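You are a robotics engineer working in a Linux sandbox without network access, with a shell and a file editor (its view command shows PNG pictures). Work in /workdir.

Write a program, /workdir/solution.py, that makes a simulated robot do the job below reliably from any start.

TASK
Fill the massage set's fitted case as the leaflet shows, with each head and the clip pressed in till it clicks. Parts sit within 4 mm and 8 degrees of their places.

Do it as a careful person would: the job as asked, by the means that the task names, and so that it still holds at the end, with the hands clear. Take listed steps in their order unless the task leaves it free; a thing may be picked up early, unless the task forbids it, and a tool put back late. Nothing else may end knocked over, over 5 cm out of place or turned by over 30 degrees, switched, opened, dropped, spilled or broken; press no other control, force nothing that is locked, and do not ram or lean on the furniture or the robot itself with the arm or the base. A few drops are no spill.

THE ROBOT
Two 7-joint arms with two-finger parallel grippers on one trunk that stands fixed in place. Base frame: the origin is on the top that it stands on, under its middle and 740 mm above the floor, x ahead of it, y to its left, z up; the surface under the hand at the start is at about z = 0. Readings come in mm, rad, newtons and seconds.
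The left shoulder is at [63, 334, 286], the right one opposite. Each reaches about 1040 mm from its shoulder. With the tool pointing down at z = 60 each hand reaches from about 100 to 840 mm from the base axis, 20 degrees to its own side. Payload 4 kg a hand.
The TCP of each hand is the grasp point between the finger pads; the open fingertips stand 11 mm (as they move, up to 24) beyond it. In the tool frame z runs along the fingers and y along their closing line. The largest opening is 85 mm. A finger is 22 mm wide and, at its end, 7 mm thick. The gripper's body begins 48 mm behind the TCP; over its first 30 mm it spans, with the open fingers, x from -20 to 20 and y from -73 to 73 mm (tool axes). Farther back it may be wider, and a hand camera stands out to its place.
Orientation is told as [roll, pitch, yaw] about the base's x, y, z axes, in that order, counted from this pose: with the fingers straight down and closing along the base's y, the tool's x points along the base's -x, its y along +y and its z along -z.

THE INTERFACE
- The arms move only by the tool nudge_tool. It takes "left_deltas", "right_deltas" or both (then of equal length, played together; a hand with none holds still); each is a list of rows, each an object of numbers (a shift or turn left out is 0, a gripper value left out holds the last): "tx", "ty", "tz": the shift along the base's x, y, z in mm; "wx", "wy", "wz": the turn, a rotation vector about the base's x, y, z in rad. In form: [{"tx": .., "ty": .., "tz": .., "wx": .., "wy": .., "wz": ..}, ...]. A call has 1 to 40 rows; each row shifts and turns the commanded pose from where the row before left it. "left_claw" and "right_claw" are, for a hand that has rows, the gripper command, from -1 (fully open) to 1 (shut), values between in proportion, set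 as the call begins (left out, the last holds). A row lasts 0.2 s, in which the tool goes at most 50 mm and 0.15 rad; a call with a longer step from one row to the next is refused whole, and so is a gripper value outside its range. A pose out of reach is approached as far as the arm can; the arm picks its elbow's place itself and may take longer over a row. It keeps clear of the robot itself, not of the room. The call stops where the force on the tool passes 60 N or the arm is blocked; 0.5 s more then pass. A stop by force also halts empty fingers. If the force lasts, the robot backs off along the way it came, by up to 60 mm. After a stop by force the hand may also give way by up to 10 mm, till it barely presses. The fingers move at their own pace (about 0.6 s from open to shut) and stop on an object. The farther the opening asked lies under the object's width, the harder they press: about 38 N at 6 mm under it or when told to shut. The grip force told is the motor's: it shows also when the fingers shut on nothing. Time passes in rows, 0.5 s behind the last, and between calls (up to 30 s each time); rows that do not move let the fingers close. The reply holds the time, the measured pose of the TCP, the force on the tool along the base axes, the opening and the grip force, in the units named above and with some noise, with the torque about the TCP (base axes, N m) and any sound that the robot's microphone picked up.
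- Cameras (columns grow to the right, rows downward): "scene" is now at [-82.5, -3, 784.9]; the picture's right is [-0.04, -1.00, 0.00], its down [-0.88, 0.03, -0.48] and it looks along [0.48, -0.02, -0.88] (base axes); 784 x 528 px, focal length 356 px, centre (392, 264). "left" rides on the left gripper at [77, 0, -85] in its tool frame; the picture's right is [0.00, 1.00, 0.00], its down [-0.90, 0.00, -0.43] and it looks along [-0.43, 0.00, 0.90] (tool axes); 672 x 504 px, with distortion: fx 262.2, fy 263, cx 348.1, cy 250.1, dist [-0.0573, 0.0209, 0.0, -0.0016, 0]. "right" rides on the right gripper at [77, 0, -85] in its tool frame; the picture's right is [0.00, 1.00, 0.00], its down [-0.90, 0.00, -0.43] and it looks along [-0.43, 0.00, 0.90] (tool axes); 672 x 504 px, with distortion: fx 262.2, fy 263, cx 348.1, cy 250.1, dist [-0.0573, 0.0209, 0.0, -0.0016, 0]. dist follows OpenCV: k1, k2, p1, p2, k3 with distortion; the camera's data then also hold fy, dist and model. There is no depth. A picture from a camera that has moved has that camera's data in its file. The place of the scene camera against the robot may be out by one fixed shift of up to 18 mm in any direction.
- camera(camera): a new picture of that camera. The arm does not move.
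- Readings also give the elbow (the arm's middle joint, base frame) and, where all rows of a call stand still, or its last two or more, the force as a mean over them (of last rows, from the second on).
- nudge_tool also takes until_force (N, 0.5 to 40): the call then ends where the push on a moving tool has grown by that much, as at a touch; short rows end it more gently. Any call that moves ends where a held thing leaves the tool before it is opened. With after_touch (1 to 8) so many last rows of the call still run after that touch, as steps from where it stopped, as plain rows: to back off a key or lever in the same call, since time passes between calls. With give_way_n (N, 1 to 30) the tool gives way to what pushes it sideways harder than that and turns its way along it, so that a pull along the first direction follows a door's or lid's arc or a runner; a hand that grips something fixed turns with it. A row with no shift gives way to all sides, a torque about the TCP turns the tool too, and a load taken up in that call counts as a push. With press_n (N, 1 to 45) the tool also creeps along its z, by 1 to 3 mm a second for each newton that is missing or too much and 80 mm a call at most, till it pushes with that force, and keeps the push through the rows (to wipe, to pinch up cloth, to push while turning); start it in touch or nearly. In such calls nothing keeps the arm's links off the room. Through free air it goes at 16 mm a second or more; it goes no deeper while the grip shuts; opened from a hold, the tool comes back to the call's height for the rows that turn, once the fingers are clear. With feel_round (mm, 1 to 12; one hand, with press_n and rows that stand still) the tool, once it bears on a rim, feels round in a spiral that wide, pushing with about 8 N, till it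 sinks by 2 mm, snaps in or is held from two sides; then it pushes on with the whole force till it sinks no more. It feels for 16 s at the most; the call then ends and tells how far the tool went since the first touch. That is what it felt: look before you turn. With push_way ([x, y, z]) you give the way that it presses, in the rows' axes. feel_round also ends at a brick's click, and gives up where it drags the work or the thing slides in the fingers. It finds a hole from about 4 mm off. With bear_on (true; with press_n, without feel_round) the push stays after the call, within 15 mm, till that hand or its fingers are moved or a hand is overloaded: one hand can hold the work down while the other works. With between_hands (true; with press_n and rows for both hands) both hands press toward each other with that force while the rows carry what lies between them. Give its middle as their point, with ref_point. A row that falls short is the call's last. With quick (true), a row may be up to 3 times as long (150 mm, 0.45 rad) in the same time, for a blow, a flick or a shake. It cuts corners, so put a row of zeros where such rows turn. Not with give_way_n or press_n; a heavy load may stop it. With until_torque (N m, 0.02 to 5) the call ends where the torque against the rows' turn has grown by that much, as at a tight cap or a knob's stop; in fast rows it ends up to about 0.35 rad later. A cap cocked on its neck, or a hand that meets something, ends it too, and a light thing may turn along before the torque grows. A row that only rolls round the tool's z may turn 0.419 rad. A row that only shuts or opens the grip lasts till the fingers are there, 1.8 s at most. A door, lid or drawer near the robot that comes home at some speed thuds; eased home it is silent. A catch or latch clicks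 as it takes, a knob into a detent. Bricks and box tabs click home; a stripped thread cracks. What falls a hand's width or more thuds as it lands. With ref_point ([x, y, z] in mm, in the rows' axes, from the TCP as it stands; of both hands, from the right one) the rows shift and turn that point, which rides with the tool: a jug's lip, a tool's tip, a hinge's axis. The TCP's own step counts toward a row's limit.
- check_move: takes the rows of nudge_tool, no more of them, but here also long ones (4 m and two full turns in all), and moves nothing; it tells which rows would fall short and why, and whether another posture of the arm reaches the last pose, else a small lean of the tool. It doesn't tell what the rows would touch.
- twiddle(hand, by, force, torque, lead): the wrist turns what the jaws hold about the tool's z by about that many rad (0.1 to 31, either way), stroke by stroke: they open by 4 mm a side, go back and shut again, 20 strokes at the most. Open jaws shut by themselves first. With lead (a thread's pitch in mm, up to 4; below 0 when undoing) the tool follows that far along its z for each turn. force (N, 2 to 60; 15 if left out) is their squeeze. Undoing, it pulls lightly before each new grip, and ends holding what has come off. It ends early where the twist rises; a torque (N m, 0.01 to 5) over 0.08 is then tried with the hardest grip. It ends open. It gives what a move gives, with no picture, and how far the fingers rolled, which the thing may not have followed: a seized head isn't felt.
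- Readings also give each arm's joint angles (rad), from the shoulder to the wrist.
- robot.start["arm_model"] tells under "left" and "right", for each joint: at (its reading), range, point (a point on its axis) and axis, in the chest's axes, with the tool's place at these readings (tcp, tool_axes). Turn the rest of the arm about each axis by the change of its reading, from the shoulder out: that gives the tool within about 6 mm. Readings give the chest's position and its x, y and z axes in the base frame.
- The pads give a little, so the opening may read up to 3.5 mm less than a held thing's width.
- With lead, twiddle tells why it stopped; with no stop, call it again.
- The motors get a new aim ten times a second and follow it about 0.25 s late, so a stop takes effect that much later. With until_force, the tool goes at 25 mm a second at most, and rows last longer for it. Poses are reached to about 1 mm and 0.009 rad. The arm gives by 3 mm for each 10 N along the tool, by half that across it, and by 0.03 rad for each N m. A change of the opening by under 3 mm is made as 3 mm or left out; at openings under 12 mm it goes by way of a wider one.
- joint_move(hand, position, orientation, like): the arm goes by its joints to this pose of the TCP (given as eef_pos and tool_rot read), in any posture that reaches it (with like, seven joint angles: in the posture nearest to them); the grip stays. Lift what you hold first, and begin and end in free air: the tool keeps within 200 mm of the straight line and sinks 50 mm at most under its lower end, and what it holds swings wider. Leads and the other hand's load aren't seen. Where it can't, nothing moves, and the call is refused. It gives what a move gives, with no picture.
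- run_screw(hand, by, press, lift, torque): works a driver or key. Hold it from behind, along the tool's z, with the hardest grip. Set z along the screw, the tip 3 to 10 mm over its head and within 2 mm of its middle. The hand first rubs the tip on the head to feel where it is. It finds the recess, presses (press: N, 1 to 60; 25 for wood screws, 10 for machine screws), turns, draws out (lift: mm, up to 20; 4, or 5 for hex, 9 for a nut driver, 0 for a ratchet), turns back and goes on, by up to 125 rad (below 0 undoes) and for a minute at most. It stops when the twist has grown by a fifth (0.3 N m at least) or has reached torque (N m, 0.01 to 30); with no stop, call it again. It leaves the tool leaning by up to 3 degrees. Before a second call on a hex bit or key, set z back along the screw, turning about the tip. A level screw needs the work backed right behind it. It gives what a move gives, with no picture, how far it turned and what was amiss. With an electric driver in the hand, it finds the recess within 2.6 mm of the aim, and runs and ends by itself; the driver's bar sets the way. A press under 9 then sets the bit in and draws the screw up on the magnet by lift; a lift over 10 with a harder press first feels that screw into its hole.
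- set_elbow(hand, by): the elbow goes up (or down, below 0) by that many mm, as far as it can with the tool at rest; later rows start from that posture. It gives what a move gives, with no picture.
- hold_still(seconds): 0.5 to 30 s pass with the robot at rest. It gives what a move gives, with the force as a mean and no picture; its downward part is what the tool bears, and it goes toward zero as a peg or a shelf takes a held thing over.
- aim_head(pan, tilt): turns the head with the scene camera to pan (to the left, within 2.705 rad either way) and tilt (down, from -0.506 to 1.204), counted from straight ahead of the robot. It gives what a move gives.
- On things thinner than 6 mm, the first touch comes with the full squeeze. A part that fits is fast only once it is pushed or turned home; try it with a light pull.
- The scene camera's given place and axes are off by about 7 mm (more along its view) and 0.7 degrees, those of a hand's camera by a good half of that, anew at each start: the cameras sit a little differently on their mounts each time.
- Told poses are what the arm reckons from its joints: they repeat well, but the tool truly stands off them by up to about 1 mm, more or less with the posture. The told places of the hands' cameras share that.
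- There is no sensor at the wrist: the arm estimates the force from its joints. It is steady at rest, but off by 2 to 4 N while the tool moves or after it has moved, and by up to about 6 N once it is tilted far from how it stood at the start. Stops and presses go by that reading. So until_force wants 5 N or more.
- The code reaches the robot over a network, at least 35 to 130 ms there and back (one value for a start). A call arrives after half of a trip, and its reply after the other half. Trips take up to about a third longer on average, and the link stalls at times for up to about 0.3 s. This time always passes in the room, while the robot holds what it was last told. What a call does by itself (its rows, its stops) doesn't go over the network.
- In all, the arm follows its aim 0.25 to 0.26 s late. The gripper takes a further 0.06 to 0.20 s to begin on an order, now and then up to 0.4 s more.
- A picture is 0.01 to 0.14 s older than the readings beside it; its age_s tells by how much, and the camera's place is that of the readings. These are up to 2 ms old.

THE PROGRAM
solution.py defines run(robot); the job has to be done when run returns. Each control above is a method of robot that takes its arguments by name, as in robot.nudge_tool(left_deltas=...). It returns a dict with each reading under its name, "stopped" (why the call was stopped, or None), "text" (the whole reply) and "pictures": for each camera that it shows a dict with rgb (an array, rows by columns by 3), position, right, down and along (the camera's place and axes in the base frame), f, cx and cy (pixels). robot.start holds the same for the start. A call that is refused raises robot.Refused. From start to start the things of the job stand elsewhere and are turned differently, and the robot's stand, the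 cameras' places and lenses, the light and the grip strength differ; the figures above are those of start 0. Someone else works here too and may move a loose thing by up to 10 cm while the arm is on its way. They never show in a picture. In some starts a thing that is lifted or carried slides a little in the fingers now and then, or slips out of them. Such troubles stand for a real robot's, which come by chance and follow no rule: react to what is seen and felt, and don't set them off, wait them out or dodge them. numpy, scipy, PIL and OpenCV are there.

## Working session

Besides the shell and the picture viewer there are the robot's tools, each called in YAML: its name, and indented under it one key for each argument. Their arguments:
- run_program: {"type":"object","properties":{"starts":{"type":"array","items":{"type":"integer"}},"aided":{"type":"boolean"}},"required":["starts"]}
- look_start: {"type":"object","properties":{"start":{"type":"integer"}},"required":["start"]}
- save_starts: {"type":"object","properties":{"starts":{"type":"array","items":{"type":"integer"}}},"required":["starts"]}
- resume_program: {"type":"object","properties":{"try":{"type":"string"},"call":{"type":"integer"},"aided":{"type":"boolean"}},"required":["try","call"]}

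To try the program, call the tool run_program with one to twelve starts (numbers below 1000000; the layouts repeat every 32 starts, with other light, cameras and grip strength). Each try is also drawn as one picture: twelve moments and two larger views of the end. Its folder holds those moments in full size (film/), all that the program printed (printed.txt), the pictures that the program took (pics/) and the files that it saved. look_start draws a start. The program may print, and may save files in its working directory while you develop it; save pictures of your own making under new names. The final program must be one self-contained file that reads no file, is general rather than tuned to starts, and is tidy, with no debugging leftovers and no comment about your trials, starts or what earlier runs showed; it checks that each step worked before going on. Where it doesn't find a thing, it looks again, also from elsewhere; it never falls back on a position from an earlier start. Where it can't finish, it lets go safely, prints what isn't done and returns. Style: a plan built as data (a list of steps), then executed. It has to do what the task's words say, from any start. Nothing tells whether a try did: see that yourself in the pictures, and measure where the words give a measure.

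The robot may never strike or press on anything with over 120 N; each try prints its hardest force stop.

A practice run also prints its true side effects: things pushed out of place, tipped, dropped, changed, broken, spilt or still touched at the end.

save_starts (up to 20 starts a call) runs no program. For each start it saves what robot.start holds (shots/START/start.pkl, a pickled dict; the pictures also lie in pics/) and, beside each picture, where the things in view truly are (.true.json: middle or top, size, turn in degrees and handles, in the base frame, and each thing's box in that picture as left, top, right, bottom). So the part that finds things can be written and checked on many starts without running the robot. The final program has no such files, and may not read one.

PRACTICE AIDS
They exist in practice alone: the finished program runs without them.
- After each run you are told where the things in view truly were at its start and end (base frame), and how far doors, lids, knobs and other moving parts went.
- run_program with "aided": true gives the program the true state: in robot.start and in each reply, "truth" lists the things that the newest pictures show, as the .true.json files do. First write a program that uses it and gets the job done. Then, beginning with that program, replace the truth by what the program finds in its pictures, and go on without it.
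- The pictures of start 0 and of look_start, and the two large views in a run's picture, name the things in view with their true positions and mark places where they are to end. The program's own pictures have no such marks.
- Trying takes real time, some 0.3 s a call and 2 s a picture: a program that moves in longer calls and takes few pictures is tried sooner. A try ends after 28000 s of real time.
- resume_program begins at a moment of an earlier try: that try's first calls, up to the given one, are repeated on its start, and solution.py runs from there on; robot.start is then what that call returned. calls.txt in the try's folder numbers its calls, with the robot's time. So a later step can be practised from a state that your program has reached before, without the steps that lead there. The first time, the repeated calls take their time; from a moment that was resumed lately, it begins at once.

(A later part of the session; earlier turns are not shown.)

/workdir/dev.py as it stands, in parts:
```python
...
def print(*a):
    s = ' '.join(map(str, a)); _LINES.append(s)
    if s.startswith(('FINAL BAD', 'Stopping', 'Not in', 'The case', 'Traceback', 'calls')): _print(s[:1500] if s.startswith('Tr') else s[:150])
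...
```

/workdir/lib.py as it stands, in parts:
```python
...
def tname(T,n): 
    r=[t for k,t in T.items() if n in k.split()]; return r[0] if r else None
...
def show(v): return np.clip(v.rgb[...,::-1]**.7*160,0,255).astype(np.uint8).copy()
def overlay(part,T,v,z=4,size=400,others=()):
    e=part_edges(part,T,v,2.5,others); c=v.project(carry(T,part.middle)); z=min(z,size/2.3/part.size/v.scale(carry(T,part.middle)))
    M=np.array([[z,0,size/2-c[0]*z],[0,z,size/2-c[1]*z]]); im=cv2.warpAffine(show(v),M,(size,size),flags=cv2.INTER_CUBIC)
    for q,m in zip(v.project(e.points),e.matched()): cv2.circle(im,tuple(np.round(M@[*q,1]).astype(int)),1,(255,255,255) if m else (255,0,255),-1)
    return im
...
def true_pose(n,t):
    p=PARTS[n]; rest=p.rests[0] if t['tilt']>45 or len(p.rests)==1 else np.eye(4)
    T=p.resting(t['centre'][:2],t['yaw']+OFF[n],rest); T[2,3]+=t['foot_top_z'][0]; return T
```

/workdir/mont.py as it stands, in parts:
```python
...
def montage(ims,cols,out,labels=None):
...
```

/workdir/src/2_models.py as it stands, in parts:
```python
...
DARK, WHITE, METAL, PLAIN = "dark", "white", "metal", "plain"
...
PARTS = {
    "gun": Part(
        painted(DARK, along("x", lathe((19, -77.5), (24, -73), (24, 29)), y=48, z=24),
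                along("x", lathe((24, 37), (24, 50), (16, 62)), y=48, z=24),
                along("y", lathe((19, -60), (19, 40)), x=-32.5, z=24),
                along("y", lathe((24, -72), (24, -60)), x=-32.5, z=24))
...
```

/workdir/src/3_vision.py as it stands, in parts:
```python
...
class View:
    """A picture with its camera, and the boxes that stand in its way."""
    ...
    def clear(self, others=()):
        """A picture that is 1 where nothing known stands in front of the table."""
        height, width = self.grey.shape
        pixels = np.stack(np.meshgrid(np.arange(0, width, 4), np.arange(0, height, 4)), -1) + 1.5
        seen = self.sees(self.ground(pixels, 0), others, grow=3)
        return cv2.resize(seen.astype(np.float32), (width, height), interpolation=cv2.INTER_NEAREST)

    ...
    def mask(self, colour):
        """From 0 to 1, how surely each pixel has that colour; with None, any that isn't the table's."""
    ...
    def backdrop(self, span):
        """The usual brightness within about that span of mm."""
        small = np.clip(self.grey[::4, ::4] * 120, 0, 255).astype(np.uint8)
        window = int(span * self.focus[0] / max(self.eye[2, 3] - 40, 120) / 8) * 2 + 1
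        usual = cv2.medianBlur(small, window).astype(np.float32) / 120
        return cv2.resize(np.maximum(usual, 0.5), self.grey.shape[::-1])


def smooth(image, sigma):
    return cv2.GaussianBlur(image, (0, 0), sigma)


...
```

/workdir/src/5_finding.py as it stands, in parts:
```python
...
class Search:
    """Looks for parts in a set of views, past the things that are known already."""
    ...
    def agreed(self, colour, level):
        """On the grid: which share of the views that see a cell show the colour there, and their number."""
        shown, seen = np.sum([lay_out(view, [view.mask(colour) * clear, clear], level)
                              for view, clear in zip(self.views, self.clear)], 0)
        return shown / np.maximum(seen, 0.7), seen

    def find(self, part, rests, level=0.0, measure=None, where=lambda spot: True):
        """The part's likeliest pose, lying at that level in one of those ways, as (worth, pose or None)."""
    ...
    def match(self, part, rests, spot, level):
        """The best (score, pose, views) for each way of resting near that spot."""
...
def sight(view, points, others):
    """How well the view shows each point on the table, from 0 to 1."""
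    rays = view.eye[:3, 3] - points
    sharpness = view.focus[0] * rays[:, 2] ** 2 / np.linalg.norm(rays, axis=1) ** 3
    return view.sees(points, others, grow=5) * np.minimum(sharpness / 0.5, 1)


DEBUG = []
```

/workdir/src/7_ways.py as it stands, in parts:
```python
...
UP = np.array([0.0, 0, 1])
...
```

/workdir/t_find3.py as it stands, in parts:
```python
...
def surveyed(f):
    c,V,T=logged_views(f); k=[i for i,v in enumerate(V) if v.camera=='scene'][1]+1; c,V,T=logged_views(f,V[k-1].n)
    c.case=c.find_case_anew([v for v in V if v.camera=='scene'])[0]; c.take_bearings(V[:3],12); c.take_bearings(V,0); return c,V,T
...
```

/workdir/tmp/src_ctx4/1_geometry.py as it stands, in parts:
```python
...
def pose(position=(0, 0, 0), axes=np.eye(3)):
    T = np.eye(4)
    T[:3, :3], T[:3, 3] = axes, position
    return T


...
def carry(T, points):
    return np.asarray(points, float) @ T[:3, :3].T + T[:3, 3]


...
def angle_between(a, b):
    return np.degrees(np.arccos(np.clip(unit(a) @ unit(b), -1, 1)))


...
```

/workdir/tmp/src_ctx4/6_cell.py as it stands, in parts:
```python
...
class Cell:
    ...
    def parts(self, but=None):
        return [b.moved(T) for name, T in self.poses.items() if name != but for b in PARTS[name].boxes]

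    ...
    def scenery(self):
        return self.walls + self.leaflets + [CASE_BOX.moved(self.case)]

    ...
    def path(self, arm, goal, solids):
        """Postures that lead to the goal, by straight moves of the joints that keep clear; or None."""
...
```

```bash
cd /workdir && cat build.sh dev.py drops.py; echo ------; cat t_find3.py t_again.py tmp/fb.py lib.py ed.py brief.py; ls runs
```

```text
#!/bin/bash
# build.sh [final | extra files]
cd /workdir
if [ "$1" = final ]; then cat src/[0-9]*.py > solution.py; else cat src/[0-9]*.py "$@" dev.py > solution.py; fi
python -m py_compile solution.py && wc -l solution.py

# ======================================================================== practice wrapper
import pickle as _pickle, time as _time, traceback as _tb
np.set_printoptions(precision=2, suppress=True, linewidth=220)
_print, _LINES = print, []
def print(*a):
    s = ' '.join(map(str, a)); _LINES.append(s)
    if s.startswith(('FINAL BAD', 'Stopping', 'Not in', 'The case', 'Traceback', 'calls')): _print(s[:1500] if s.startswith('Tr') else s[:150])
class _Spy:
    def __init__(s, robot):
        s.r, s.Refused, s.start, s.log, s.n, s.truth, s.clock = robot, robot.Refused, robot.start, [], 0, {}, 0
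        s.keep('start', {}, robot.start)
    def keep(s, name, kw, rep):
        r = dict(rep)
        if 'pictures' in r: r['pictures'] = {c: {k: v for k, v in p.items() if k != 'rgb'} for c, p in r['pictures'].items()}
        s.log.append((s.n, name, kw, r)); s.clock = rep.get('clock', s.clock)
        for t in rep.get('truth', None) or []: s.truth[t['name']] = t
    def __getattr__(s, name):
        def f(**kw):
            s.n += 1
            try: rep = getattr(s.r, name)(**kw)
            except s.Refused as e:
                s.log.append((s.n, name, kw, {'refused': str(e)})); print('   REFUSED', s.n, name, e); raise
            s.keep(name, kw, rep)
            ex = [l[:200] for l in rep['text'].split('\n') if not l.startswith(('left_', 'right_', 'clock', 'chest', 'head pan', 'truth')) and 'joints allow' not in l and 'by as much as was asked' not in l]
            if ex and name not in ('camera', 'check_move'): print('   TEXT', s.n, name, ex)
            return rep
        return f
_run = run
def run(robot):
    global SPY
    SPY = _Spy(robot); t0 = _time.time()
    try:
        _run(SPY)
        if 'truth' in robot.start: _final()
    except Exception: print(_tb.format_exc())
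    finally:
        _pickle.dump(SPY.log, open('log.pkl', 'wb')); _pickle.dump(globals().get('REC'), open('rec.pkl', 'wb'))
        print('calls', SPY.n, 'clock', SPY.clock, 'real', round(_time.time() - t0), 'cpu', round(_time.process_time()))
        open('dbg.txt', 'w').write('\n'.join(_LINES) + '\n')
_KEY = dict(gun='display massage gun', battery='battery pack', charger='charger', bottle='oil bottle', clip='holding clip')
def _tru(n): return SPY.truth.get(_KEY.get(n, n + ' head'))
def _final():
    SPY.truth = {}
    for c in ('left', 'right', 'scene'): SPY.camera(camera=c)
    c = SPY.truth['fitted case']; C = shift(*c['centre'][:2]) @ turn('z', c['yaw']); out = []; bad = []
    for n, p in PARTS.items():
        t = _tru(n)
        if not t: out.append(n + ' unseen'); continue
        e = np.linalg.norm(carry(C @ p.place, p.middle) - t['centre']); per = {0: 0, 1: 360, 2: 180}[p.turns]
        y = per and abs((t['yaw'] - c['yaw'] + per / 2) % per - per / 2)
        out.append(f"{n} {e:.1f}/{t['tilt']}/{y:.0f}")
        if e > 3.5 or t['tilt'] > 6 or y > 6: bad.append(n)
    print('FINAL', 'BAD ' + str(bad) if bad else 'OK', ' '.join(out))
def _say(*a): print(f'[{SPY.n} {SPY.clock:.0f}s]', *a)
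def _wrap(cls, name, before=None, after=None):
    f = getattr(cls, name)
    def g(self, *a, **k):
        b = before(self, *a, **k) if before else None
        r = f(self, *a, **k)
        if after: after(self, r, b, *a, **k)
        return r
    setattr(cls, name, g)
def _err(n, T):
    t = _tru(n); return None if not t else (carry(T, PARTS[n].middle) - t['centre']).round(1)
def _tw(T): return untwist(T) * [1, 1, 1, 57.3, 57.3, 57.3]
def _lean(T): return round(angle_between(T[:3, 2], -UP))
def _hand(a):
    t = _tru(a.load.name); T = a.tool @ a.load.pose
    return t and f"err {_err(a.load.name, T)} tilt {angle_between(T[:3, 2], UP):.0f}/{t['tilt']}"
if 'Job' in globals():
    _wrap(Job, 'take_stock', after=lambda s, r, b: _say('stock', {n: (None if n not in s.poses or _err(n, s.poses[n]) is None else round(float(np.linalg.norm(_err(n, s.poses[n]))))) for n in PARTS}, 'clutter', len(s.clutter)))
    _wrap(Job, 'carry_out', before=lambda s, a, n: _say('=====', n))
    _wrap(Job, 'go_to_start', before=lambda s, k: _say('stroke', k.arm.side, k.load.name, 'at', k.end[:3, 3].round(), 'lean', _lean(k.end), 'w', k.load.width, 'cost', round(k.cost, 1)))
    _wrap(Job, 'hand_over', before=lambda s, g, t: _say('handover', g.end[:3, 3].round(), _tw(inverse(g.end) @ t.end).round()))
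    _wrap(Job, 'find_again', before=lambda s, n: _say('FIND AGAIN', n), after=lambda s, r, b, n: _say(' found', _err(n, s.poses[n]), _tru(n)))
    _wrap(Job, 'park', before=lambda s, a, k: _say('park', a.side))
    _wrap(Job, 'feel', after=lambda s, r, b, a, T, **k: (r or apart(a.tool, T)[0] > 1.5) and _say(' feel', k, 'miss', a.tool[:3, 3] - T[:3, 3], 'F', a.force, 'gap', a.gap, r, a.load and f'bottom {(a.tool @ a.load.pose)[2, 3]:.1f}'))
    def _fits():
        r = ' '.join(_FITS[:3]) + (f' +{len(_FITS) - 3}' if len(_FITS) > 3 else ''); _FITS.clear(); return r
    _FITS = []
    _wrap(Job, 'check_load', before=lambda s, a, v: (_FITS.clear(), a.load.pose)[1], after=lambda s, r, b, a, v: _say(' load', len(v), _fits(), _tw(shift(z=-10) @ a.load.pose @ inverse(b) @ shift(z=10)).round(1), _hand(a), 'gap', a.gap))
    _wrap(Job, 'refit', before=lambda s, k, h: _FITS.clear(), after=lambda s, r, b, k, h: _say(' refit', _fits(), _err(k.load.name, r)))
    _wrap(Job, 'case_in', after=lambda s, r, b, v, a: _say(' case', _tw(inverse(s.case) @ r).round(1)) if apart(s.case, r)[0] > 1.5 else 0)
    _wrap(Job, 'carry_out', after=lambda s, r, b, a, n: _say(' SEAT', n))
    _fit_part = fit_part
    def fit_part(part, T, views, *a, **k):
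        r = _fit_part(part, T, views, *a, **k)
        _FITS.append(f'({r.share:.2f} n{r.count} {apart(T, r.pose)[0]:.1f}/{apart(T, r.pose)[1]:.1f})')
        return r
    REC = []
    def _rec(kind, name, T, views, s): REC.extend((getattr(v, 'n', 0), kind, name, T.copy(), v.eye.copy()) for v in views)
    _wrap(Job, 'look', after=lambda s, r, b, c: setattr(r, 'n', SPY.n))
    _wrap(Job, 'check_load', after=lambda s, r, b, a, v: _rec('load', a.load.name, a.tool @ a.load.pose, v, s))
    _wrap(Job, 'case_in', after=lambda s, r, b, v, a: _rec('case', 'case', r, [v], s))
    _wrap(Job, 'refit', after=lambda s, r, b, k, h: _rec('refit', k.load.name, r, [s.latest[k.arm.side]], s))


# ======================================================================== forced drops (practice only)
_adv, _co = Job.advance, Job.carry_out
def _advance(self, action, name):
    if not hasattr(self, 'dropped'):
        self.dropped = set(); self.rng = np.random.default_rng(int(abs(self.case[0, 3] * 1000)))
        self.dropped = {n for n in PARTS if self.rng.random() > 0.6}
    arm = next((a for a in self.arms.values() if a.load), None)
    if arm and name not in self.dropped and not self.way_out:
        self.dropped.add(name)
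        for _ in range(20):
            p = carry(self.case, (self.rng.uniform(-200, 200), self.rng.uniform(-125, 125), 155))
            T = pose(p, arm.tool[:3, :3])
            found = list(self.vantages(arm, [T]))
            if found:
                self.travel(arm, found[0][1])
                self.set_fingers(arm, OPEN); self.set_fingers(arm, 0); self.look('scene'); self.look(arm.side)
                t = _tru(name)
                print(f'DROPPED {name} at', carry(inverse(self.case), p)[:2].round(), '->', carry(inverse(self.case), t['centre']).round(), 'tilt', t['tilt'])
                break
    _adv(self, action, name)
def _carry_out(self, action, name):
    try: _co(self, action, name)
    except DeadEnd as e:
        print('DEAD:', e); self.stand_down()
Job.advance, Job.carry_out = _advance, _carry_out
------
from lib import *
def surveyed(f):
    c,V,T=logged_views(f); k=[i for i,v in enumerate(V) if v.camera=='scene'][1]+1; c,V,T=logged_views(f,V[k-1].n)
    c.case=c.find_case_anew([v for v in V if v.camera=='scene'])[0]; c.take_bearings(V[:3],12); c.take_bearings(V,0); return c,V,T
if __name__=='__main__':
  ims=[]
  for f in sys.argv[1:]:
    c,V,T=surveyed(f); tc=T['fitted case']; print(f,'case',c.case[:2,3]-tc['centre'][:2],round(yaw_of(c.case)-tc['yaw'],2),{k:untwist(v)*[1,1,1,1e3,1e3,1e3] for k,v in c.fixes.items()})
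    0 and print(np.array([(fit_case(c.case,[v]).pose-c.case)[:2,3] for v in V]).T)
    t0=time.time(); S=Search(V,c.scenery()); out=[]
    for n,p in PARTS.items():
        DEBUG.clear(); P=S.find(p,p.rests[:2]); P=P[1]; t=tname(T,n); sc=' '.join(f'{a:.2f}/{f.share:.2f}' for a,f in sorted(DEBUG,key=lambda d:-d[0]*d[1].share)[:2])
        if P is None: out.append(f'{n} NONE{"" if t else "(unseen)"} {sc}')
        else:
            e=np.linalg.norm(carry(P,p.middle)[:2]-t['centre'][:2]) if t else -1; c.poses[n]=P
            out.append(f'{n} {"BAD" if e>10 or e<0 or (P[2,2]>.9)!=(p.rests[0][2,2]>.9) else ""}{e:.1f} {sc}')
    C=Search(V,c.parts()+c.scenery()).clutter()
    print(round(time.time()-t0),'s',' | '.join(out),flush=True)
    num=den=0
    for v,cl in zip(V,S.clear):
        r=lay_out(v,list(cv2.split(show(v).astype(np.float32)))+[cl],15); num=num+np.dstack(r[:3])*r[3][...,None]; den=den+r[3][...,None]
    im=cv2.resize((num/(den+1e-3)).astype(np.uint8),None,fx=2,fy=2)
    for b,col in [(b,(0,0,255)) for b in C]+[(b,(0,255,0)) for b in c.parts()]:
        q=(b.skin(500)[:,:2]-(XS[0],YS[0]))/2; cv2.polylines(im,[cv2.convexHull(q[:,::-1].round().astype(np.int32))],True,col)
    ims.append(im[::-1,::-1])
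  montage(ims,2,'tmp/a.png')
# t_again.py FOLDER name first last : search_for on the logged views
from lib import *
import pickle
def state(f,name,a,b):
    R=Replay(f); j=Job(R); rec=pickle.load(open(R.f+'/rec.pkl','rb')); V=[]; S=[]; T={}
    end=min(n for n,k,_,r in R.log if k in('nudge_tool','check_move'))
    for i,(n,nm,kw,r) in enumerate(R.log):
        if n>b: break
        if 'refused' in r: continue
        if 'left_eef_pos' in r:
            for arm in j.arms.values(): arm.read(r)
        for t in r.get('truth') or []: T[t['name']]=t
        if r.get('pictures') and (n<end-3 or n>=a):
            for cam,p in R.get(i)['pictures'].items(): v=j.view(cam,p); v.n=n; (V if n>=a else S).append(v)
    j.case=j.find_case_anew([v for v in S if v.camera=='scene'])[0]; j.take_bearings(S[:3],12); j.take_bearings(S,0)
    for v in V: v.eye=v.told@j.fixes[v.camera]
    for n,p in PARTS.items():
        t=tname(T,n)
        if n!=name and t: j.poses[n]=j.place_of(n) if np.linalg.norm(carry(j.place_of(n),p.middle)-t['centre'])<6 else true_pose(n,t)
    return j,V,tname(T,name)
if __name__=='__main__':
    f,name,a=sys.argv[1],sys.argv[2],int(sys.argv[3]); j,V,t=state(f,name,a,max(map(int,sys.argv[4:]))); print(t); p=PARTS[name]; ims=[]
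    for b in map(int,sys.argv[4:]):
        DEBUG.clear(); W=[v for v in V if v.n<=b]; t0=time.time(); w,T=j.search_for(name,W); print(b,'->',round(w,2),None if T is None else carry(T,p.middle),round(time.time()-t0),'s')
        for s,g in DEBUG: print('   ',round(s,2),round(g.share,2),g.count,carry(g.pose,p.middle).round(),round(angle_between(g.pose[:3,2],UP)))
    P=true_pose(name,t)
    for Q in (T,P):
        ims+=[overlay(p,Q,v,size=320) for v in sorted(W,key=lambda v:-sight(v,carry(Q,p.middle)[None],())[0])[:6]]
    montage(ims,6,'tmp/a.png')
import sys; sys.path.insert(0,'/workdir')
from t_find3 import *
c,V,T=surveyed('018_start10'); S=Search(V,c.scenery())
for n in ('gun','battery','bottle'): c.poses[n]=S.find(PARTS[n],PARTS[n].rests[:1])[1]
S=Search(V,c.scenery()+c.parts()); DEBUG.clear(); p=PARTS['ball']; P=S.find(p,p.rests[:1])[1]
for s,g in DEBUG: print('   ',round(s,2),round(g.share,2),g.count,carry(g.pose,p.middle).round(),round(angle_between(g.pose[:3,2],UP)))
ims=[]
for Q in (P,true_pose('ball',tname(T,'ball'))): ims+=[overlay(p,Q,v,size=320) for v in sorted(V,key=lambda v:-sight(v,carry(Q,p.middle)[None],())[0])[:4]]
montage(ims,4,'tmp/a.png')
import glob,pickle,time,sys
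exec(compile(''.join(open(f).read() for f in sorted(glob.glob('/workdir/src/[0-9]*.py'))),'solution','exec'))
from mont import montage
from truth import truth
np.set_printoptions(precision=2,suppress=True,linewidth=200)
OFF=dict(ball=180,flat=180,bullet=180,cushion=180,dome=180,fork=270,wedge=270,clip=270,gun=0,battery=0,charger=0,bottle=0)
def tname(T,n): 
    r=[t for k,t in T.items() if n in k.split()]; return r[0] if r else None
def start(s): return pickle.load(open(f'/workdir/shots/{s}/start.pkl','rb'))
def show(v): return np.clip(v.rgb[...,::-1]**.7*160,0,255).astype(np.uint8).copy()
def overlay(part,T,v,z=4,size=400,others=()):
    e=part_edges(part,T,v,2.5,others); c=v.project(carry(T,part.middle)); z=min(z,size/2.3/part.size/v.scale(carry(T,part.middle)))
    M=np.array([[z,0,size/2-c[0]*z],[0,z,size/2-c[1]*z]]); im=cv2.warpAffine(show(v),M,(size,size),flags=cv2.INTER_CUBIC)
    for q,m in zip(v.project(e.points),e.matched()): cv2.circle(im,tuple(np.round(M@[*q,1]).astype(int)),1,(255,255,255) if m else (255,0,255),-1)
    return im
def start_views(s):
    st=start(s); arms=[Arm(h,st) for h in('left','right')]; B=STAND+[b for a in arms for b in a.boxes()]
    return [View(st['pictures'][c],c,np.eye(4),B) for c in('scene','left','right')]
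def yawof(T): return np.degrees(np.arctan2(T[1,0],T[0,0]))
import cv2 as _cv
class Replay:
    """Feeds a logged run back to the program."""
    class Refused(Exception): pass
    def __init__(s,folder):
        s.f=glob.glob(f'/workdir/runs/{folder}*')[0]; s.log=pickle.load(open(s.f+'/log.pkl','rb')); s.i=0; fs=sorted((f for f in glob.glob(s.f+'/pics/*.png') if '/000_' not in f),key=lambda f:int(f.split('/')[-1].split('_')[0])); s.files=dict(zip([n for n,a,k,r in s.log if a=='camera'][::-1],fs[::-1])); s.start=s.get(0); s.truth={}; s.n=0
    def get(s,i):
        n,name,kw,r=s.log[i]; r=dict(r)
        if 'refused' in r: raise s.Refused(r['refused'])
        if 'pictures' in r: r['pictures']={c:dict(p,rgb=_cv.imread(s.files[n] if n else f'{s.f}/pics/000_{c}.png')[...,::-1]) for c,p in r['pictures'].items()}
        return r
    def __getattr__(s,name):
        def f(**kw):
            s.i+=1; s.n=s.i
            if s.i>=len(s.log) or s.log[s.i][1]!=name: raise SystemExit(f'replay differs at {s.i}: {name}')
            return s.get(s.i)
        return f
def logged_views(folder,upto=10**9):
    """A Cell and all views of a run (uncalibrated), with the last truth seen for each thing."""
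    R=Replay(folder); c=Cell(R); V=[]; T={}
    for i,(n,name,kw,r) in enumerate(R.log):
        if n>upto: break
        if 'refused' in r: continue
        r=R.get(i)
        if 'left_eef_pos' in r:
            for a in c.arms.values(): a.read(r)
        for t in r.get('truth') or []: T[t['name']]=t
        for cam,p in r.get('pictures',{}).items(): V.append(c.view(cam,p)); V[-1].n=n
    return c,V,T
def calibrated(folder,upto=10**9):
    """Cell, views (dict by call number) calibrated on the survey, and the truth per call."""
    f=glob.glob(f'/workdir/runs/{folder}*')[0]
    c,V,T=logged_views(folder,upto); log=pickle.load(open(f+'/log.pkl','rb'))
    end=min([n for n,a,k,r in log if a=='nudge_tool']+[10**9])
    S=[v for v in V if v.n<end]
    c.case=levelled(find_case(V[0] if V[0].camera=='scene' else [v for v in V if v.camera=='scene'][0]).pose)
    for _ in range(2): c.case,fx=calibrate(c.case,S)
    for v in V: v.eye=v.told@fx[v.camera]
    c.fixes.update(fx)
    return c,{v.n:v for v in V},{n:{t['name']:t for t in r.get('truth') or []} for n,a,k,r in log}
def true_pose(n,t):
    p=PARTS[n]; rest=p.rests[0] if t['tilt']>45 or len(p.rests)==1 else np.eye(4)
    T=p.resting(t['centre'][:2],t['yaw']+OFF[n],rest); T[2,3]+=t['foot_top_z'][0]; return T
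import os; os.chdir('/workdir')
import glob
def sub(f,a,b):
    f=glob.glob(f'src/{f}_*.py')[0] if isinstance(f,int) else f
    s=open(f).read(); assert s.count(a)==1,(f,s.count(a),a); open(f,'w').write(s.replace(a,b))
import sys,glob,re
for a in [x for x in sys.argv[1:] if x!='-v']:
  for f in sorted(glob.glob(f'/workdir/runs/{a}*/dbg.txt')):
    out=[];cur=None
    for l in open(f):
        l=l.rstrip()
        if '=====' in l: cur=[l.split()[-1]+l.split()[0]+':']; out.append(cur); continue
        if cur is None:
            if 'stock' in l: print(f.split('/')[-2],'stock',[x for x in re.findall(r"'(\w+)': (\w+)",l) if x[1]=='None' or int(x[1])>4])
            elif 'park' not in l: print('  ',l[:200])
            continue
        if ' stroke ' in l: cur.append(l.split()[3][0].upper()+('t' if ' w 0 ' in l else l.split('lean ')[1].split()[0]))
        elif 'handover' in l: cur.append('x')
        elif ' feel ' in l and "'force': 10" in l: cur.append('b'+l.split()[-1])
        elif ' feel ' in l and 'force' in l: cur.append('p'+l.split("'force': ")[1][:2])
        elif ' feel ' in l and 'gap 0.' in l: cur.append('h%.1f'%(float(l[l.index('miss [')+6:].split(']')[0].split()[2])-15))
        elif ' feel ' in l and 'True' in l: cur.append('touch')
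        elif 'heard' in l: cur.append(re.search(r'heard: ([\w ,]+)',l).group(1))
        elif 'first touch' in l: cur.append('round'+l[l.index('touch: ')+7:l.index(']')+1].replace(' ',''))
        elif 'SEAT' in l: pass
        elif 'REFUSED' in l: cur.append('refused')
        elif 'FIND' in l: cur.append('FIND'+l.split()[0])
        elif ' found ' in l: cur.append('found'+l[l.index(' [',5):l.index('{')]+'tilt'+l.split("'tilt': ")[1].split(',')[0]+' z'+l.split("'foot_top_z': [")[1].split(',')[0] if '{' in l else 'found?')
        elif ' load ' in l and ' +' in l: cur.append('slip?'+l[l.rindex(' [',0,l.index(' err')):l.index(' gap')].replace('  ',' ') if ' err' in l else 'slip?')
        elif l.startswith(('FINAL','calls')): out.append([l if 'BAD' in l or 'calls' in l else 'FINAL OK worst '+str(max(map(float,re.findall(r' ([\d.]+)/',l))))+' unseen '+str(l.count('unseen'))])
        elif not l.startswith(('[',' ')): cur.append('<'+(l if l.startswith('DEAD') else l.split(': ',1)[-1])[:80]+'>')
    plain=r'^\w+\[\d+: [LR]\d+ (x )?(refused )?[LR]\d+ (refused )?b[\d.]+ (round\S+ )?(snap ?|p18 ?|[LR]t h-?[01]\.\d ?)+(<The case is filled.>)?$'
    for c in out:
        s=' '.join(c)
        if '-v' in sys.argv or not re.match(plain,s): print('  ',s[:900])
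002_start1
004_start1
005_start1
006_start1
007_start1
008_start1
009_start1
010_start0
010_start4
010_start8
011_start1
012_start1
012_start2
013_start1
013_start2
014_start1
015_start0
015_start3
015_start4
015_start5
015_start6
015_start7
016_start3
016_start4
016_start5
016_start6
016_start7
016_start8
017_start1
017_start10
017_start14
017_start17
017_start2
017_start4
017_start8
017_start9
018_start10
018_start11
018_start12
018_start14
018_start2
018_start21
018_start9
019_start11
019_start13
019_start15
019_start16
019_start18
019_start19
019_start20
```

```bash
cd /workdir && cp -r src tmp/src_ctx5 && cat > tmp/fb.py <<'E'
import sys; sys.path.insert(0,'/workdir')
from t_find3 import *
c,V,T=surveyed(sys.argv[1]); S=Search(V,c.scenery())
for n in ('gun','battery','bottle'): c.poses[n]=S.find(PARTS[n],PARTS[n].rests[:1])[1]
S=Search(V,c.scenery()+c.parts()); DEBUG.clear(); p=PARTS['ball']; P=S.find(p,p.rests[:1])[1]
print(tname(T,'ball'))
for s,g in DEBUG: print('   ',round(s,2),round(g.share,2),g.count,carry(g.pose,p.middle).round(),round(angle_between(g.pose[:3,2],UP)))
ims=[]
for Q in (P,true_pose('ball',tname(T,'ball'))): ims+=[overlay(p,Q,v,size=320) for v in sorted(V,key=lambda v:-sight(v,carry(Q,p.middle)[None],())[0])[:5]]
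montage(ims,5,'tmp/a.png')
E
python tmp/fb.py 019_start19; grep -n "stock\|ball" runs/019_start19/dbg.txt | head -20
```

```text
{'name': 'ball head', 'centre': [194.0, -195.0, 16.0], 'size': [38.0, 38.0, 66.0], 'yaw': -28.0, 'tilt': 78, 'foot_top_z': [-9.0, 41.0]}
    0.6 0.71 34 [ 353. -860.   16.] 78
    0.49 0.47 108 [ 385. -683.   16.] 78
    0.46 0.85 23 [ 356. -779.   16.] 78
    0.46 0.58 107 [ 385. -599.   16.] 78
    0.43 0.45 33 [ 528. -834.   16.] 78
2:[35 82s] stock {'gun': 1, 'clip': 1, 'ball': 447, 'flat': 1, 'bullet': 1, 'fork': 1, 'cushion': 1, 'wedge': 1, 'dome': 1, 'battery': 1, 'charger': 2, 'bottle': 0} clutter 28
53:[173 381s] ===== ball
54:DEAD: there is no way on for the ball
55:[173 381s]  SEAT ball
216:Not in the case: ball.
217:FINAL BAD ['ball', 'battery'] gun 3.1/0/1 clip 0.6/0/0 ball 587.1/78/0 flat 0.5/1/0 bullet 0.8/1/0 fork 0.3/0/1 cushion 0.6/1/0 wedge 0.9/1/0 dome 0.7/0/0 battery 2.0/180/0 charger 1.0/0/0 bottle 1.2/0/0
```

View /workdir/tmp/a.png

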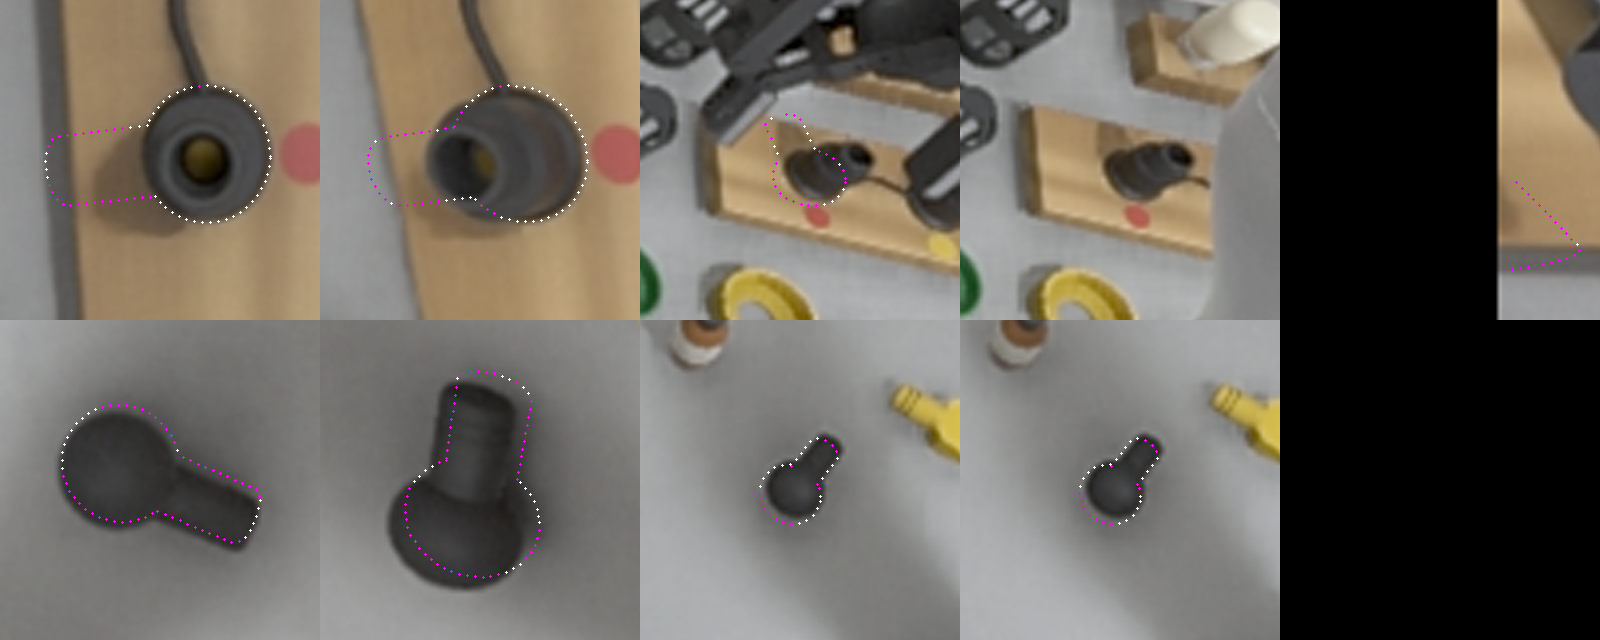

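```bash
cd /workdir && cat > tmp/fc.py <<'E'
import sys; sys.path.insert(0,'/workdir')
from t_find3 import *
c,V,T=surveyed(sys.argv[1]); S=Search(V,c.scenery())
for n in ('gun','battery','bottle'): c.poses[n]=S.find(PARTS[n],PARTS[n].rests[:1])[1]
S=Search(V,c.scenery()+c.parts()); p=PARTS['ball']; Q=true_pose('ball',tname(T,'ball')); m=carry(Q,p.middle)
print(S.match(p,p.rests[:1],m,0)[0][0])
W=sorted(V,key=lambda v:-sight(v,m[None],())[0])[:4]; ims=[]
for v in W: ims+=[cv2.resize(show(v),(500,375)),cv2.resize(cv2.cvtColor((v.mask(DARK)*255).astype(np.uint8),cv2.COLOR_GRAY2BGR),(500,375))]
sh=S.agreed(DARK,16)[0]; ims.append(cv2.resize(cv2.cvtColor((np.clip(sh,0,1)*255).astype(np.uint8),cv2.COLOR_GRAY2BGR)[::-1,::-1],(500,375)))
montage(ims,3,'tmp/a.png')
E
python tmp/fc.py 019_start19
```

```text
0.33179935294143326
```

View /workdir/tmp/a.png

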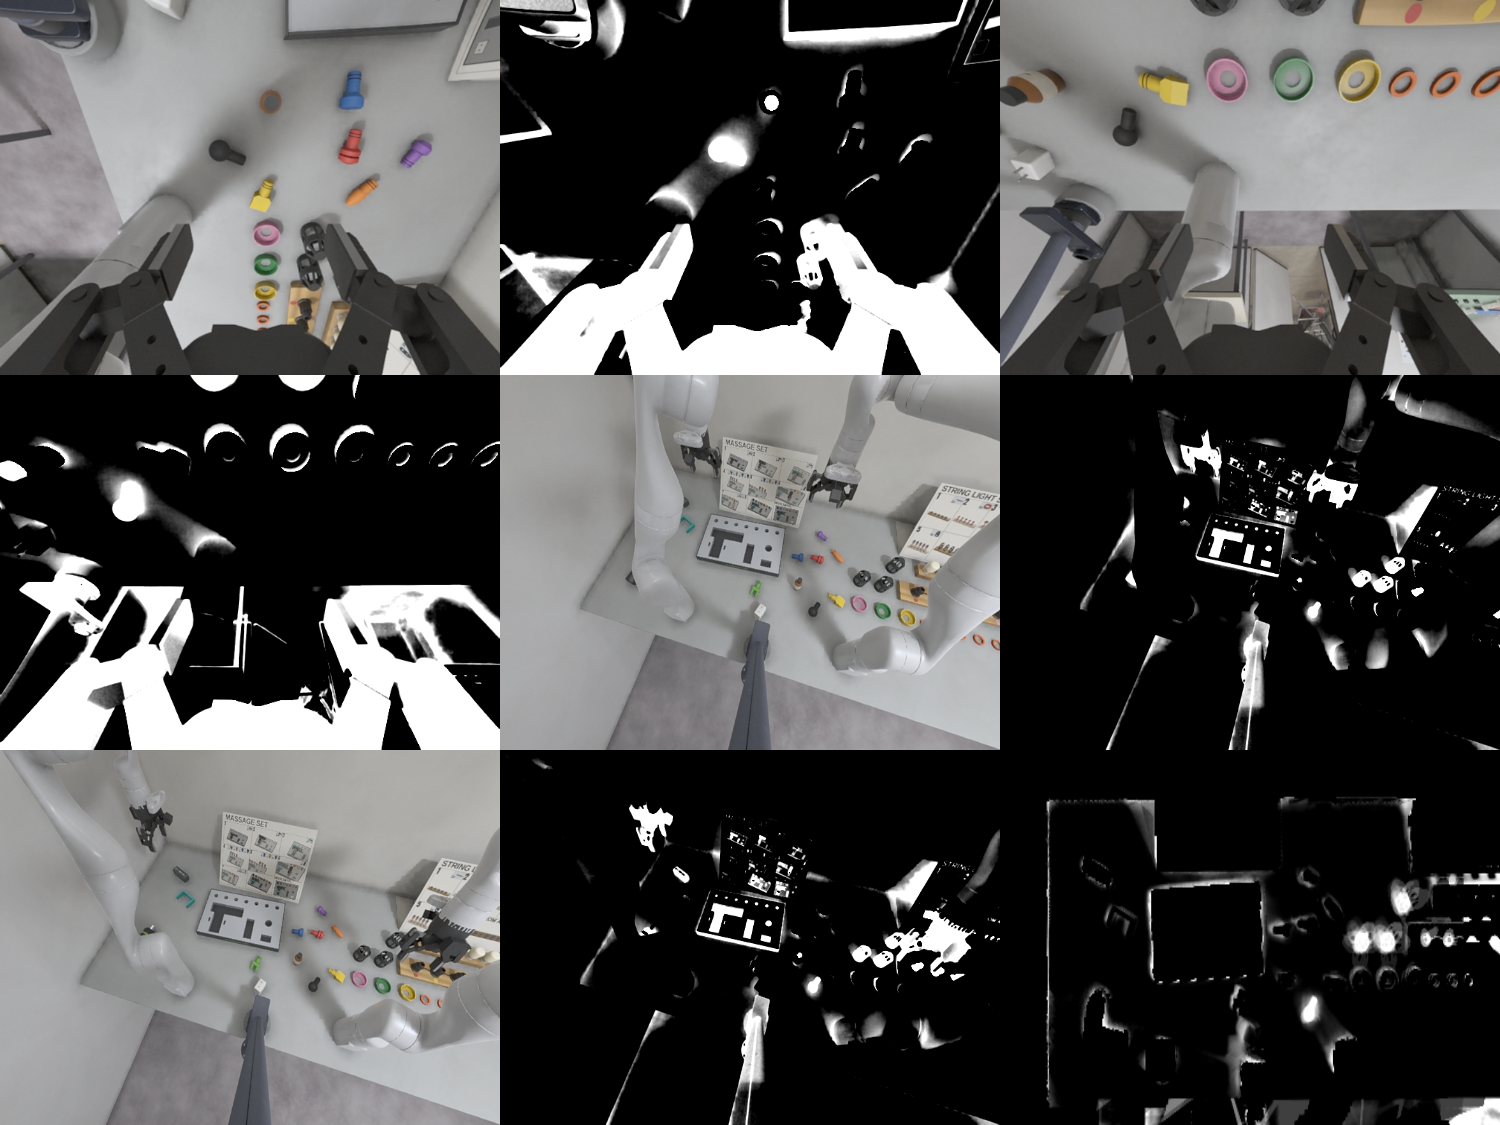

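```bash
cd /workdir && cat > t_stat.py <<'E'
# t_stat.py FOLDER... : true and false candidates at stock time
from t_find3 import *
for f in sys.argv[1:]:
    c,V,T=surveyed(f); S=Search(V,c.scenery()); out=[]; t0=time.time()
    for n in sorted(PARTS,key=lambda n:-PARTS[n].size):
        p=PARTS[n]; DEBUG.clear(); w,P=S.find(p,p.rests[:1]); t=tname(T,n)
        if not t: out.append(n+' unseen'); continue
        e=lambda g: np.linalg.norm(carry(g.pose,p.middle)[:2]-t['centre'][:2])
        tr=[(s,g) for s,g in DEBUG if e(g)<8]; fa=[(s,g) for s,g in DEBUG if e(g)>35]
        key=lambda d:d[0]*d[1].share*d[1].count/(d[1].count+80)
        fmt=lambda d:f'{d[0]:.2f}/{d[1].share:.2f}/{d[1].count}'
        s=f'{n} T '+(fmt(max(tr,key=key)) if tr else 'NONE')
        if fa:
            d=max(fa,key=key); s+=' F '+fmt(d)+'@%d,%d'%tuple(carry(d[1].pose,p.middle)[:2])
        if not w: s+=' MISSED'
        elif np.linalg.norm(carry(P,p.middle)[:2]-t['centre'][:2])>8: s+=' WRONG'
        out.append(s)
        if w:
            c.poses[n]=P
            if DARK in p.colours: S=Search(V,c.scenery()+c.parts())
    print(f,round(time.time()-t0),'s |',' | '.join(out),flush=True)
E
(python t_stat.py 015_start0 017_start1 018_start2 016_start3 017_start4 016_start5 016_start6 016_start7 017_start8 018_start9 > tmp/s1.txt 2>&1 &
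python t_stat.py 018_start10 019_start11 018_start12 019_start13 018_start14 019_start15 017_start17 019_start19 019_start20 018_start21 > tmp/s2.txt 2>&1; wait); cat tmp/s1.txt tmp/s2.txt
```

```text
015_start0 32 s | gun T 0.73/0.84/674 F 0.29/0.28/184@418,394 | clip T 0.64/0.84/621 | battery T 0.42/0.87/286 F 0.37/0.32/70@470,-842 | bottle T 0.60/0.87/258 F 0.20/0.20/42@371,-864 | charger T 0.87/0.81/228 F 0.72/0.67/44@-92,0 | wedge T 0.75/0.98/197 F 0.34/0.45/85@271,-863 | fork T 0.73/0.94/358 F 0.08/0.24/52@261,-793 | bullet T 0.86/0.98/342 F 0.36/0.50/88@400,-868 | ball T 0.69/0.96/340 F 0.33/0.34/94@360,-663 | flat T 0.82/0.90/260 | cushion T 0.84/0.96/297 | dome T 0.70/0.92/293
Traceback (most recent call last):
  File "/workdir/t_stat.py", line 4, in <module>
    c,V,T=surveyed(f); S=Search(V,c.scenery()); out=[]; t0=time.time()
          ~~~~~~~~^^^
  File "/workdir/t_find3.py", line 3, in surveyed
    c,V,T=logged_views(f); k=[i for i,v in enumerate(V) if v.camera=='scene'][1]+1; c,V,T=logged_views(f,V[k-1].n)
          ~~~~~~~~~~~~^^^
  File "/workdir/lib.py", line 39, in logged_views
    R=Replay(folder); c=Cell(R); V=[]; T={}
  File "/workdir/lib.py", line 25, in __init__
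    s.f=glob.glob(f'/workdir/runs/{folder}*')[0]; s.log=pickle.load(open(s.f+'/log.pkl','rb')); s.i=0; fs=sorted((f for f in glob.glob(s.f+'/pics/*.png') if '/000_' not in f),key=lambda f:int(f.split('/')[-1].split('_')[0])); s.files=dict(zip([n for n,a,k,r in s.log if a=='camera'][::-1],fs[::-1])); s.start=s.get(0); s.truth={}; s.n=0
                                                                    ~~~~^^^^^^^^^^^^^^^^^^^^^
FileNotFoundError: [Errno 2] No such file or directory: '/workdir/runs/017_start10/log.pkl'
018_start10 33 s | gun T 0.62/0.70/722 F 0.42/0.79/107@716,377 | clip T 0.63/0.73/407 | battery T 0.54/1.00/328 F 0.46/0.60/30@329,-774 | bottle T 0.55/0.81/181 F 0.44/0.46/24@388,-763 | charger T 0.82/0.74/215 F 0.77/0.46/65@480,-727 | wedge T 0.81/0.97/223 F 0.30/0.22/52@274,-619 | fork T 0.76/0.97/467 F 0.08/0.13/33@263,-509 | bullet T 0.78/0.94/189 F 0.50/0.67/39@385,-783 | ball T 0.56/0.59/182 F 0.45/0.40/126@384,-654 | flat T 0.83/0.90/235 | cushion T 0.82/1.00/223 F 0.10/0.14/37@322,-666 | dome T 0.70/0.88/170
019_start11 30 s | gun T 0.64/0.81/654 F 0.48/0.70/101@717,462 | clip T 0.83/0.89/745 | battery T 0.46/0.92/362 F 0.34/0.31/130@483,-557 | bottle T 0.61/0.84/180 F 0.23/0.29/79@258,-687 | charger T 0.81/0.86/226 F 0.53/0.42/148@479,-710 | wedge T 0.75/0.97/243 F 0.31/0.18/44@267,-603 | fork T 0.71/0.99/346 | bullet T 0.79/0.99/200 F 0.40/0.45/137@398,-624 | ball T 0.60/1.00/228 F 0.41/0.89/108@358,-738 | flat T 0.81/0.97/355 | cushion T 0.77/1.00/292 F 0.10/0.14/48@354,-632 | dome T 0.78/1.00/256
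018_start12 30 s | gun T 0.68/0.75/734 F 0.42/0.40/63@712,352 | clip T 0.73/0.82/536 | battery T 0.67/0.96/386 F 0.39/0.67/29@326,-812 | bottle T 0.59/0.92/262 F 0.32/0.70/46@258,-736 | charger T 0.77/0.84/222 F 0.65/0.49/41@457,-795 | wedge T 0.78/1.00/284 F 0.31/0.19/52@270,-672 | fork T 0.72/0.98/414 | bullet T 0.73/1.00/235 F 0.40/0.40/122@399,-673 | ball T 0.63/0.99/287 F 0.44/0.48/163@381,-707 | flat T 0.81/0.96/233 | cushion T 0.81/1.00/233 F 0.12/0.27/46@339,-723 | dome T 0.71/0.98/269
019_start13 26 s | gun T 0.75/0.82/733 F 0.60/0.20/25@638,342 | clip T 0.79/0.90/586 | battery T 0.67/0.96/410 F 0.49/0.41/47@370,-754 | bottle T 0.55/0.83/172 F 0.46/0.36/23@386,-893 | charger T 0.77/0.76/192 F 0.55/0.39/157@545,-681 | wedge T 0.80/0.96/218 F 0.20/0.67/30@340,-824 | fork T 0.72/0.96/417 F 0.07/0.19/75@261,-552 | bullet T 0.72/1.00/231 F 0.42/0.50/134@399,-674 | ball T 0.64/1.00/300 F 0.67/0.76/50@372,-721 | flat T 0.78/0.95/341 | cushion T 0.76/0.98/267 F 0.11/0.26/69@349,-678 | dome T 0.74/0.99/259
018_start14 26 s | gun T 0.74/0.82/568 F 0.56/0.26/36@373,-812 | clip T 0.76/0.95/550 | battery T 0.54/0.99/438 F 0.41/0.72/39@328,-875 | bottle T 0.60/0.84/338 F 0.46/0.41/28@389,-797 | charger T 0.79/0.72/177 F 0.55/0.56/46@455,-815 | wedge T 0.79/1.00/268 F 0.32/0.30/80@258,-555 | fork T 0.73/0.94/443 | bullet T 0.74/1.00/202 F 0.50/0.70/37@493,-864 | ball T 0.72/1.00/227 F 0.41/0.53/146@383,-597 | flat T 0.75/0.96/212 | cushion T 0.78/0.99/245 F 0.11/0.27/69@349,-622 | dome T 0.73/0.98/205
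019_start15 25 s | gun T 0.68/0.83/614 F 0.50/0.40/35@495,-880 | clip T 0.67/0.83/599 | battery T 0.71/0.98/369 F 0.34/0.35/144@480,-505 | bottle T 0.57/0.73/188 F 0.45/0.33/23@390,-866 | charger T 0.78/0.90/210 F 0.61/0.58/52@457,-815 | wedge T 0.75/0.99/280 F 0.24/0.31/62@348,-706 | fork T 0.66/0.98/360 | bullet T 0.79/1.00/204 F 0.42/0.31/92@472,-635 | ball T 0.61/1.00/181 F 0.47/0.50/141@383,-599 | flat T 0.83/0.96/215 | cushion T 0.78/0.98/260 F 0.12/0.23/39@350,-621 | dome T 0.74/0.95/193
017_start17 27 s | gun T 0.70/0.82/847 F 0.44/0.22/102@343,-705 | clip T 0.67/0.87/584 | battery T 0.63/0.97/402 F 0.45/0.34/27@358,-870 | bottle T 0.55/0.83/124 F 0.42/0.39/26@389,-818 | charger T 0.80/0.85/233 F 0.67/0.55/46@457,-796 | wedge T 0.77/0.99/380 F 0.30/0.24/64@267,-677 | fork T 0.79/0.99/340 | bullet T 0.84/1.00/250 F 0.41/0.41/119@398,-675 | ball T 0.62/0.84/231 F 0.72/0.59/87@370,-718 | flat T 0.77/0.93/213 | cushion T 0.83/1.00/270 F 0.13/0.28/47@336,-725 | dome T 0.71/0.99/213
019_start19 27 s | gun T 0.64/0.78/594 F 0.56/0.32/31@503,-872 | clip T 0.73/0.89/647 | battery T 0.66/0.97/388 F 0.43/0.54/50@357,-897 | bottle T 0.59/0.89/226 F 0.46/0.38/25@393,-796 | charger T 0.68/0.76/172 F 0.60/0.46/36@459,-748 | wedge T 0.83/0.98/284 F 0.21/0.42/83@351,-655 | fork T 0.72/0.98/365 F 0.08/0.18/61@254,-493 | bullet T 0.85/1.00/220 F 0.42/0.44/86@400,-567 | ball T NONE F 0.46/0.58/107@384,-598 WRONG | flat T 0.75/0.95/334 F 0.24/0.23/8@309,-871 | cushion T 0.79/1.00/211 F 0.25/0.27/45@353,-605 | dome T 0.72/0.96/235
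019_start20 26 s | gun T 0.79/0.85/925 F 0.46/0.32/40@642,-852 | clip T 0.69/0.90/617 | battery T 0.61/0.89/415 F 0.46/0.35/138@216,-418 | bottle T 0.57/0.85/176 F 0.29/0.45/35@262,-796 | charger T 0.82/0.91/268 F 0.54/0.48/122@544,-793 | wedge T 0.82/1.00/288 F 0.42/0.43/42@361,-778 | fork T 0.71/0.91/290 F 0.17/0.19/63@255,-691 | bullet T 0.75/1.00/220 F 0.33/0.45/68@487,-834 | ball T 0.65/0.99/282 F 0.61/0.63/38@371,-824 | flat T 0.73/0.74/163 | cushion T 0.82/0.99/278 F 0.09/0.13/10@326,-792 | dome T 0.72/0.89/336
018_start21 28 s | gun T 0.67/0.79/622 F 0.46/0.31/94@337,-707 | clip T 0.74/0.84/455 | battery T 0.61/0.98/375 F 0.37/0.32/110@192,-359 | bottle T 0.56/0.80/166 F 0.38/0.31/21@381,-834 | charger T 0.76/0.75/280 F 0.65/0.46/39@456,-798 | wedge T 0.77/0.98/219 F 0.29/0.21/41@272,-673 | fork T 0.77/0.99/381 | bullet T 0.79/0.99/282 F 0.52/0.75/48@495,-851 | ball T 0.59/0.95/247 F 0.47/0.50/102@371,-689 | flat T 0.81/0.92/207 | cushion T 0.78/0.97/266 F 0.16/0.36/38@339,-726 | dome T 0.69/0.96/242
```

```bash
cd /workdir && cat > t_dark.py <<'E'
from t_find3 import *
old=View.mask.__wrapped__
def variant(kind):
    @lru_cache(56)
    def mask(self,colour):
        m=old(self,colour)
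        if colour==DARK and kind:
            value=smooth(self.rgb,0.7).max(2)/self.backdrop(220)
            r=int(kind[0]*self.focus[0]/max(self.eye[2,3]-40,120))*2+1
            low=cv2.erode(value,np.ones((r,r)))
            m=m*np.clip((np.maximum(low,kind[2])+kind[1]-value)/0.12,0,1)
        return m.astype(np.float32)
    return mask
for f in sys.argv[1:]:
  c,V,T=surveyed(f)
  for kind in (None,(10,0.24,0.3),(10,0.3,0.25),(10,0.2,0.38)):
    View.mask=variant(kind); c.poses={}
    S=Search(V,c.scenery()); out=[]; t0=time.time()
    for n in ('gun','battery','bottle','ball'):
        p=PARTS[n]; DEBUG.clear(); w,P=S.find(p,p.rests[:1],where=lambda s:s[1]>-680 and s[0]>0); t=tname(T,n)
        e=lambda g: np.linalg.norm(carry(g.pose,p.middle)[:2]-t['centre'][:2])
        tr=[(s,g) for s,g in DEBUG if e(g)<8]; fa=[(s,g) for s,g in DEBUG if e(g)>35]
        key=lambda d:d[0]*d[1].share*d[1].count/(d[1].count+80)
        fmt=lambda d:f'{d[0]:.2f}/{d[1].share:.2f}'
        s=f'{n} T '+(fmt(max(tr,key=key)) if tr else 'NONE')
        if fa:
            d=max(fa,key=key); s+=' F '+fmt(d)
        out.append(s)
        if w:
            c.poses[n]=P
            S=Search(V,c.scenery()+c.parts())
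    print(f[4:],kind and kind[1],' | '.join(out),flush=True)
E
(python t_dark.py 015_start0 018_start2 016_start3 017_start4 016_start5 016_start6 016_start7 017_start8 > tmp/s1.txt 2>&1 &
python t_dark.py 018_start10 019_start11 018_start12 019_start13 018_start14 017_start17 019_start19 019_start20 > tmp/s2.txt 2>&1; wait); cat tmp/s1.txt tmp/s2.txt
```

```text
Still running in the background as job /tmp/bash_jobs.1000/470ec5df3352 (pid 10135).
```

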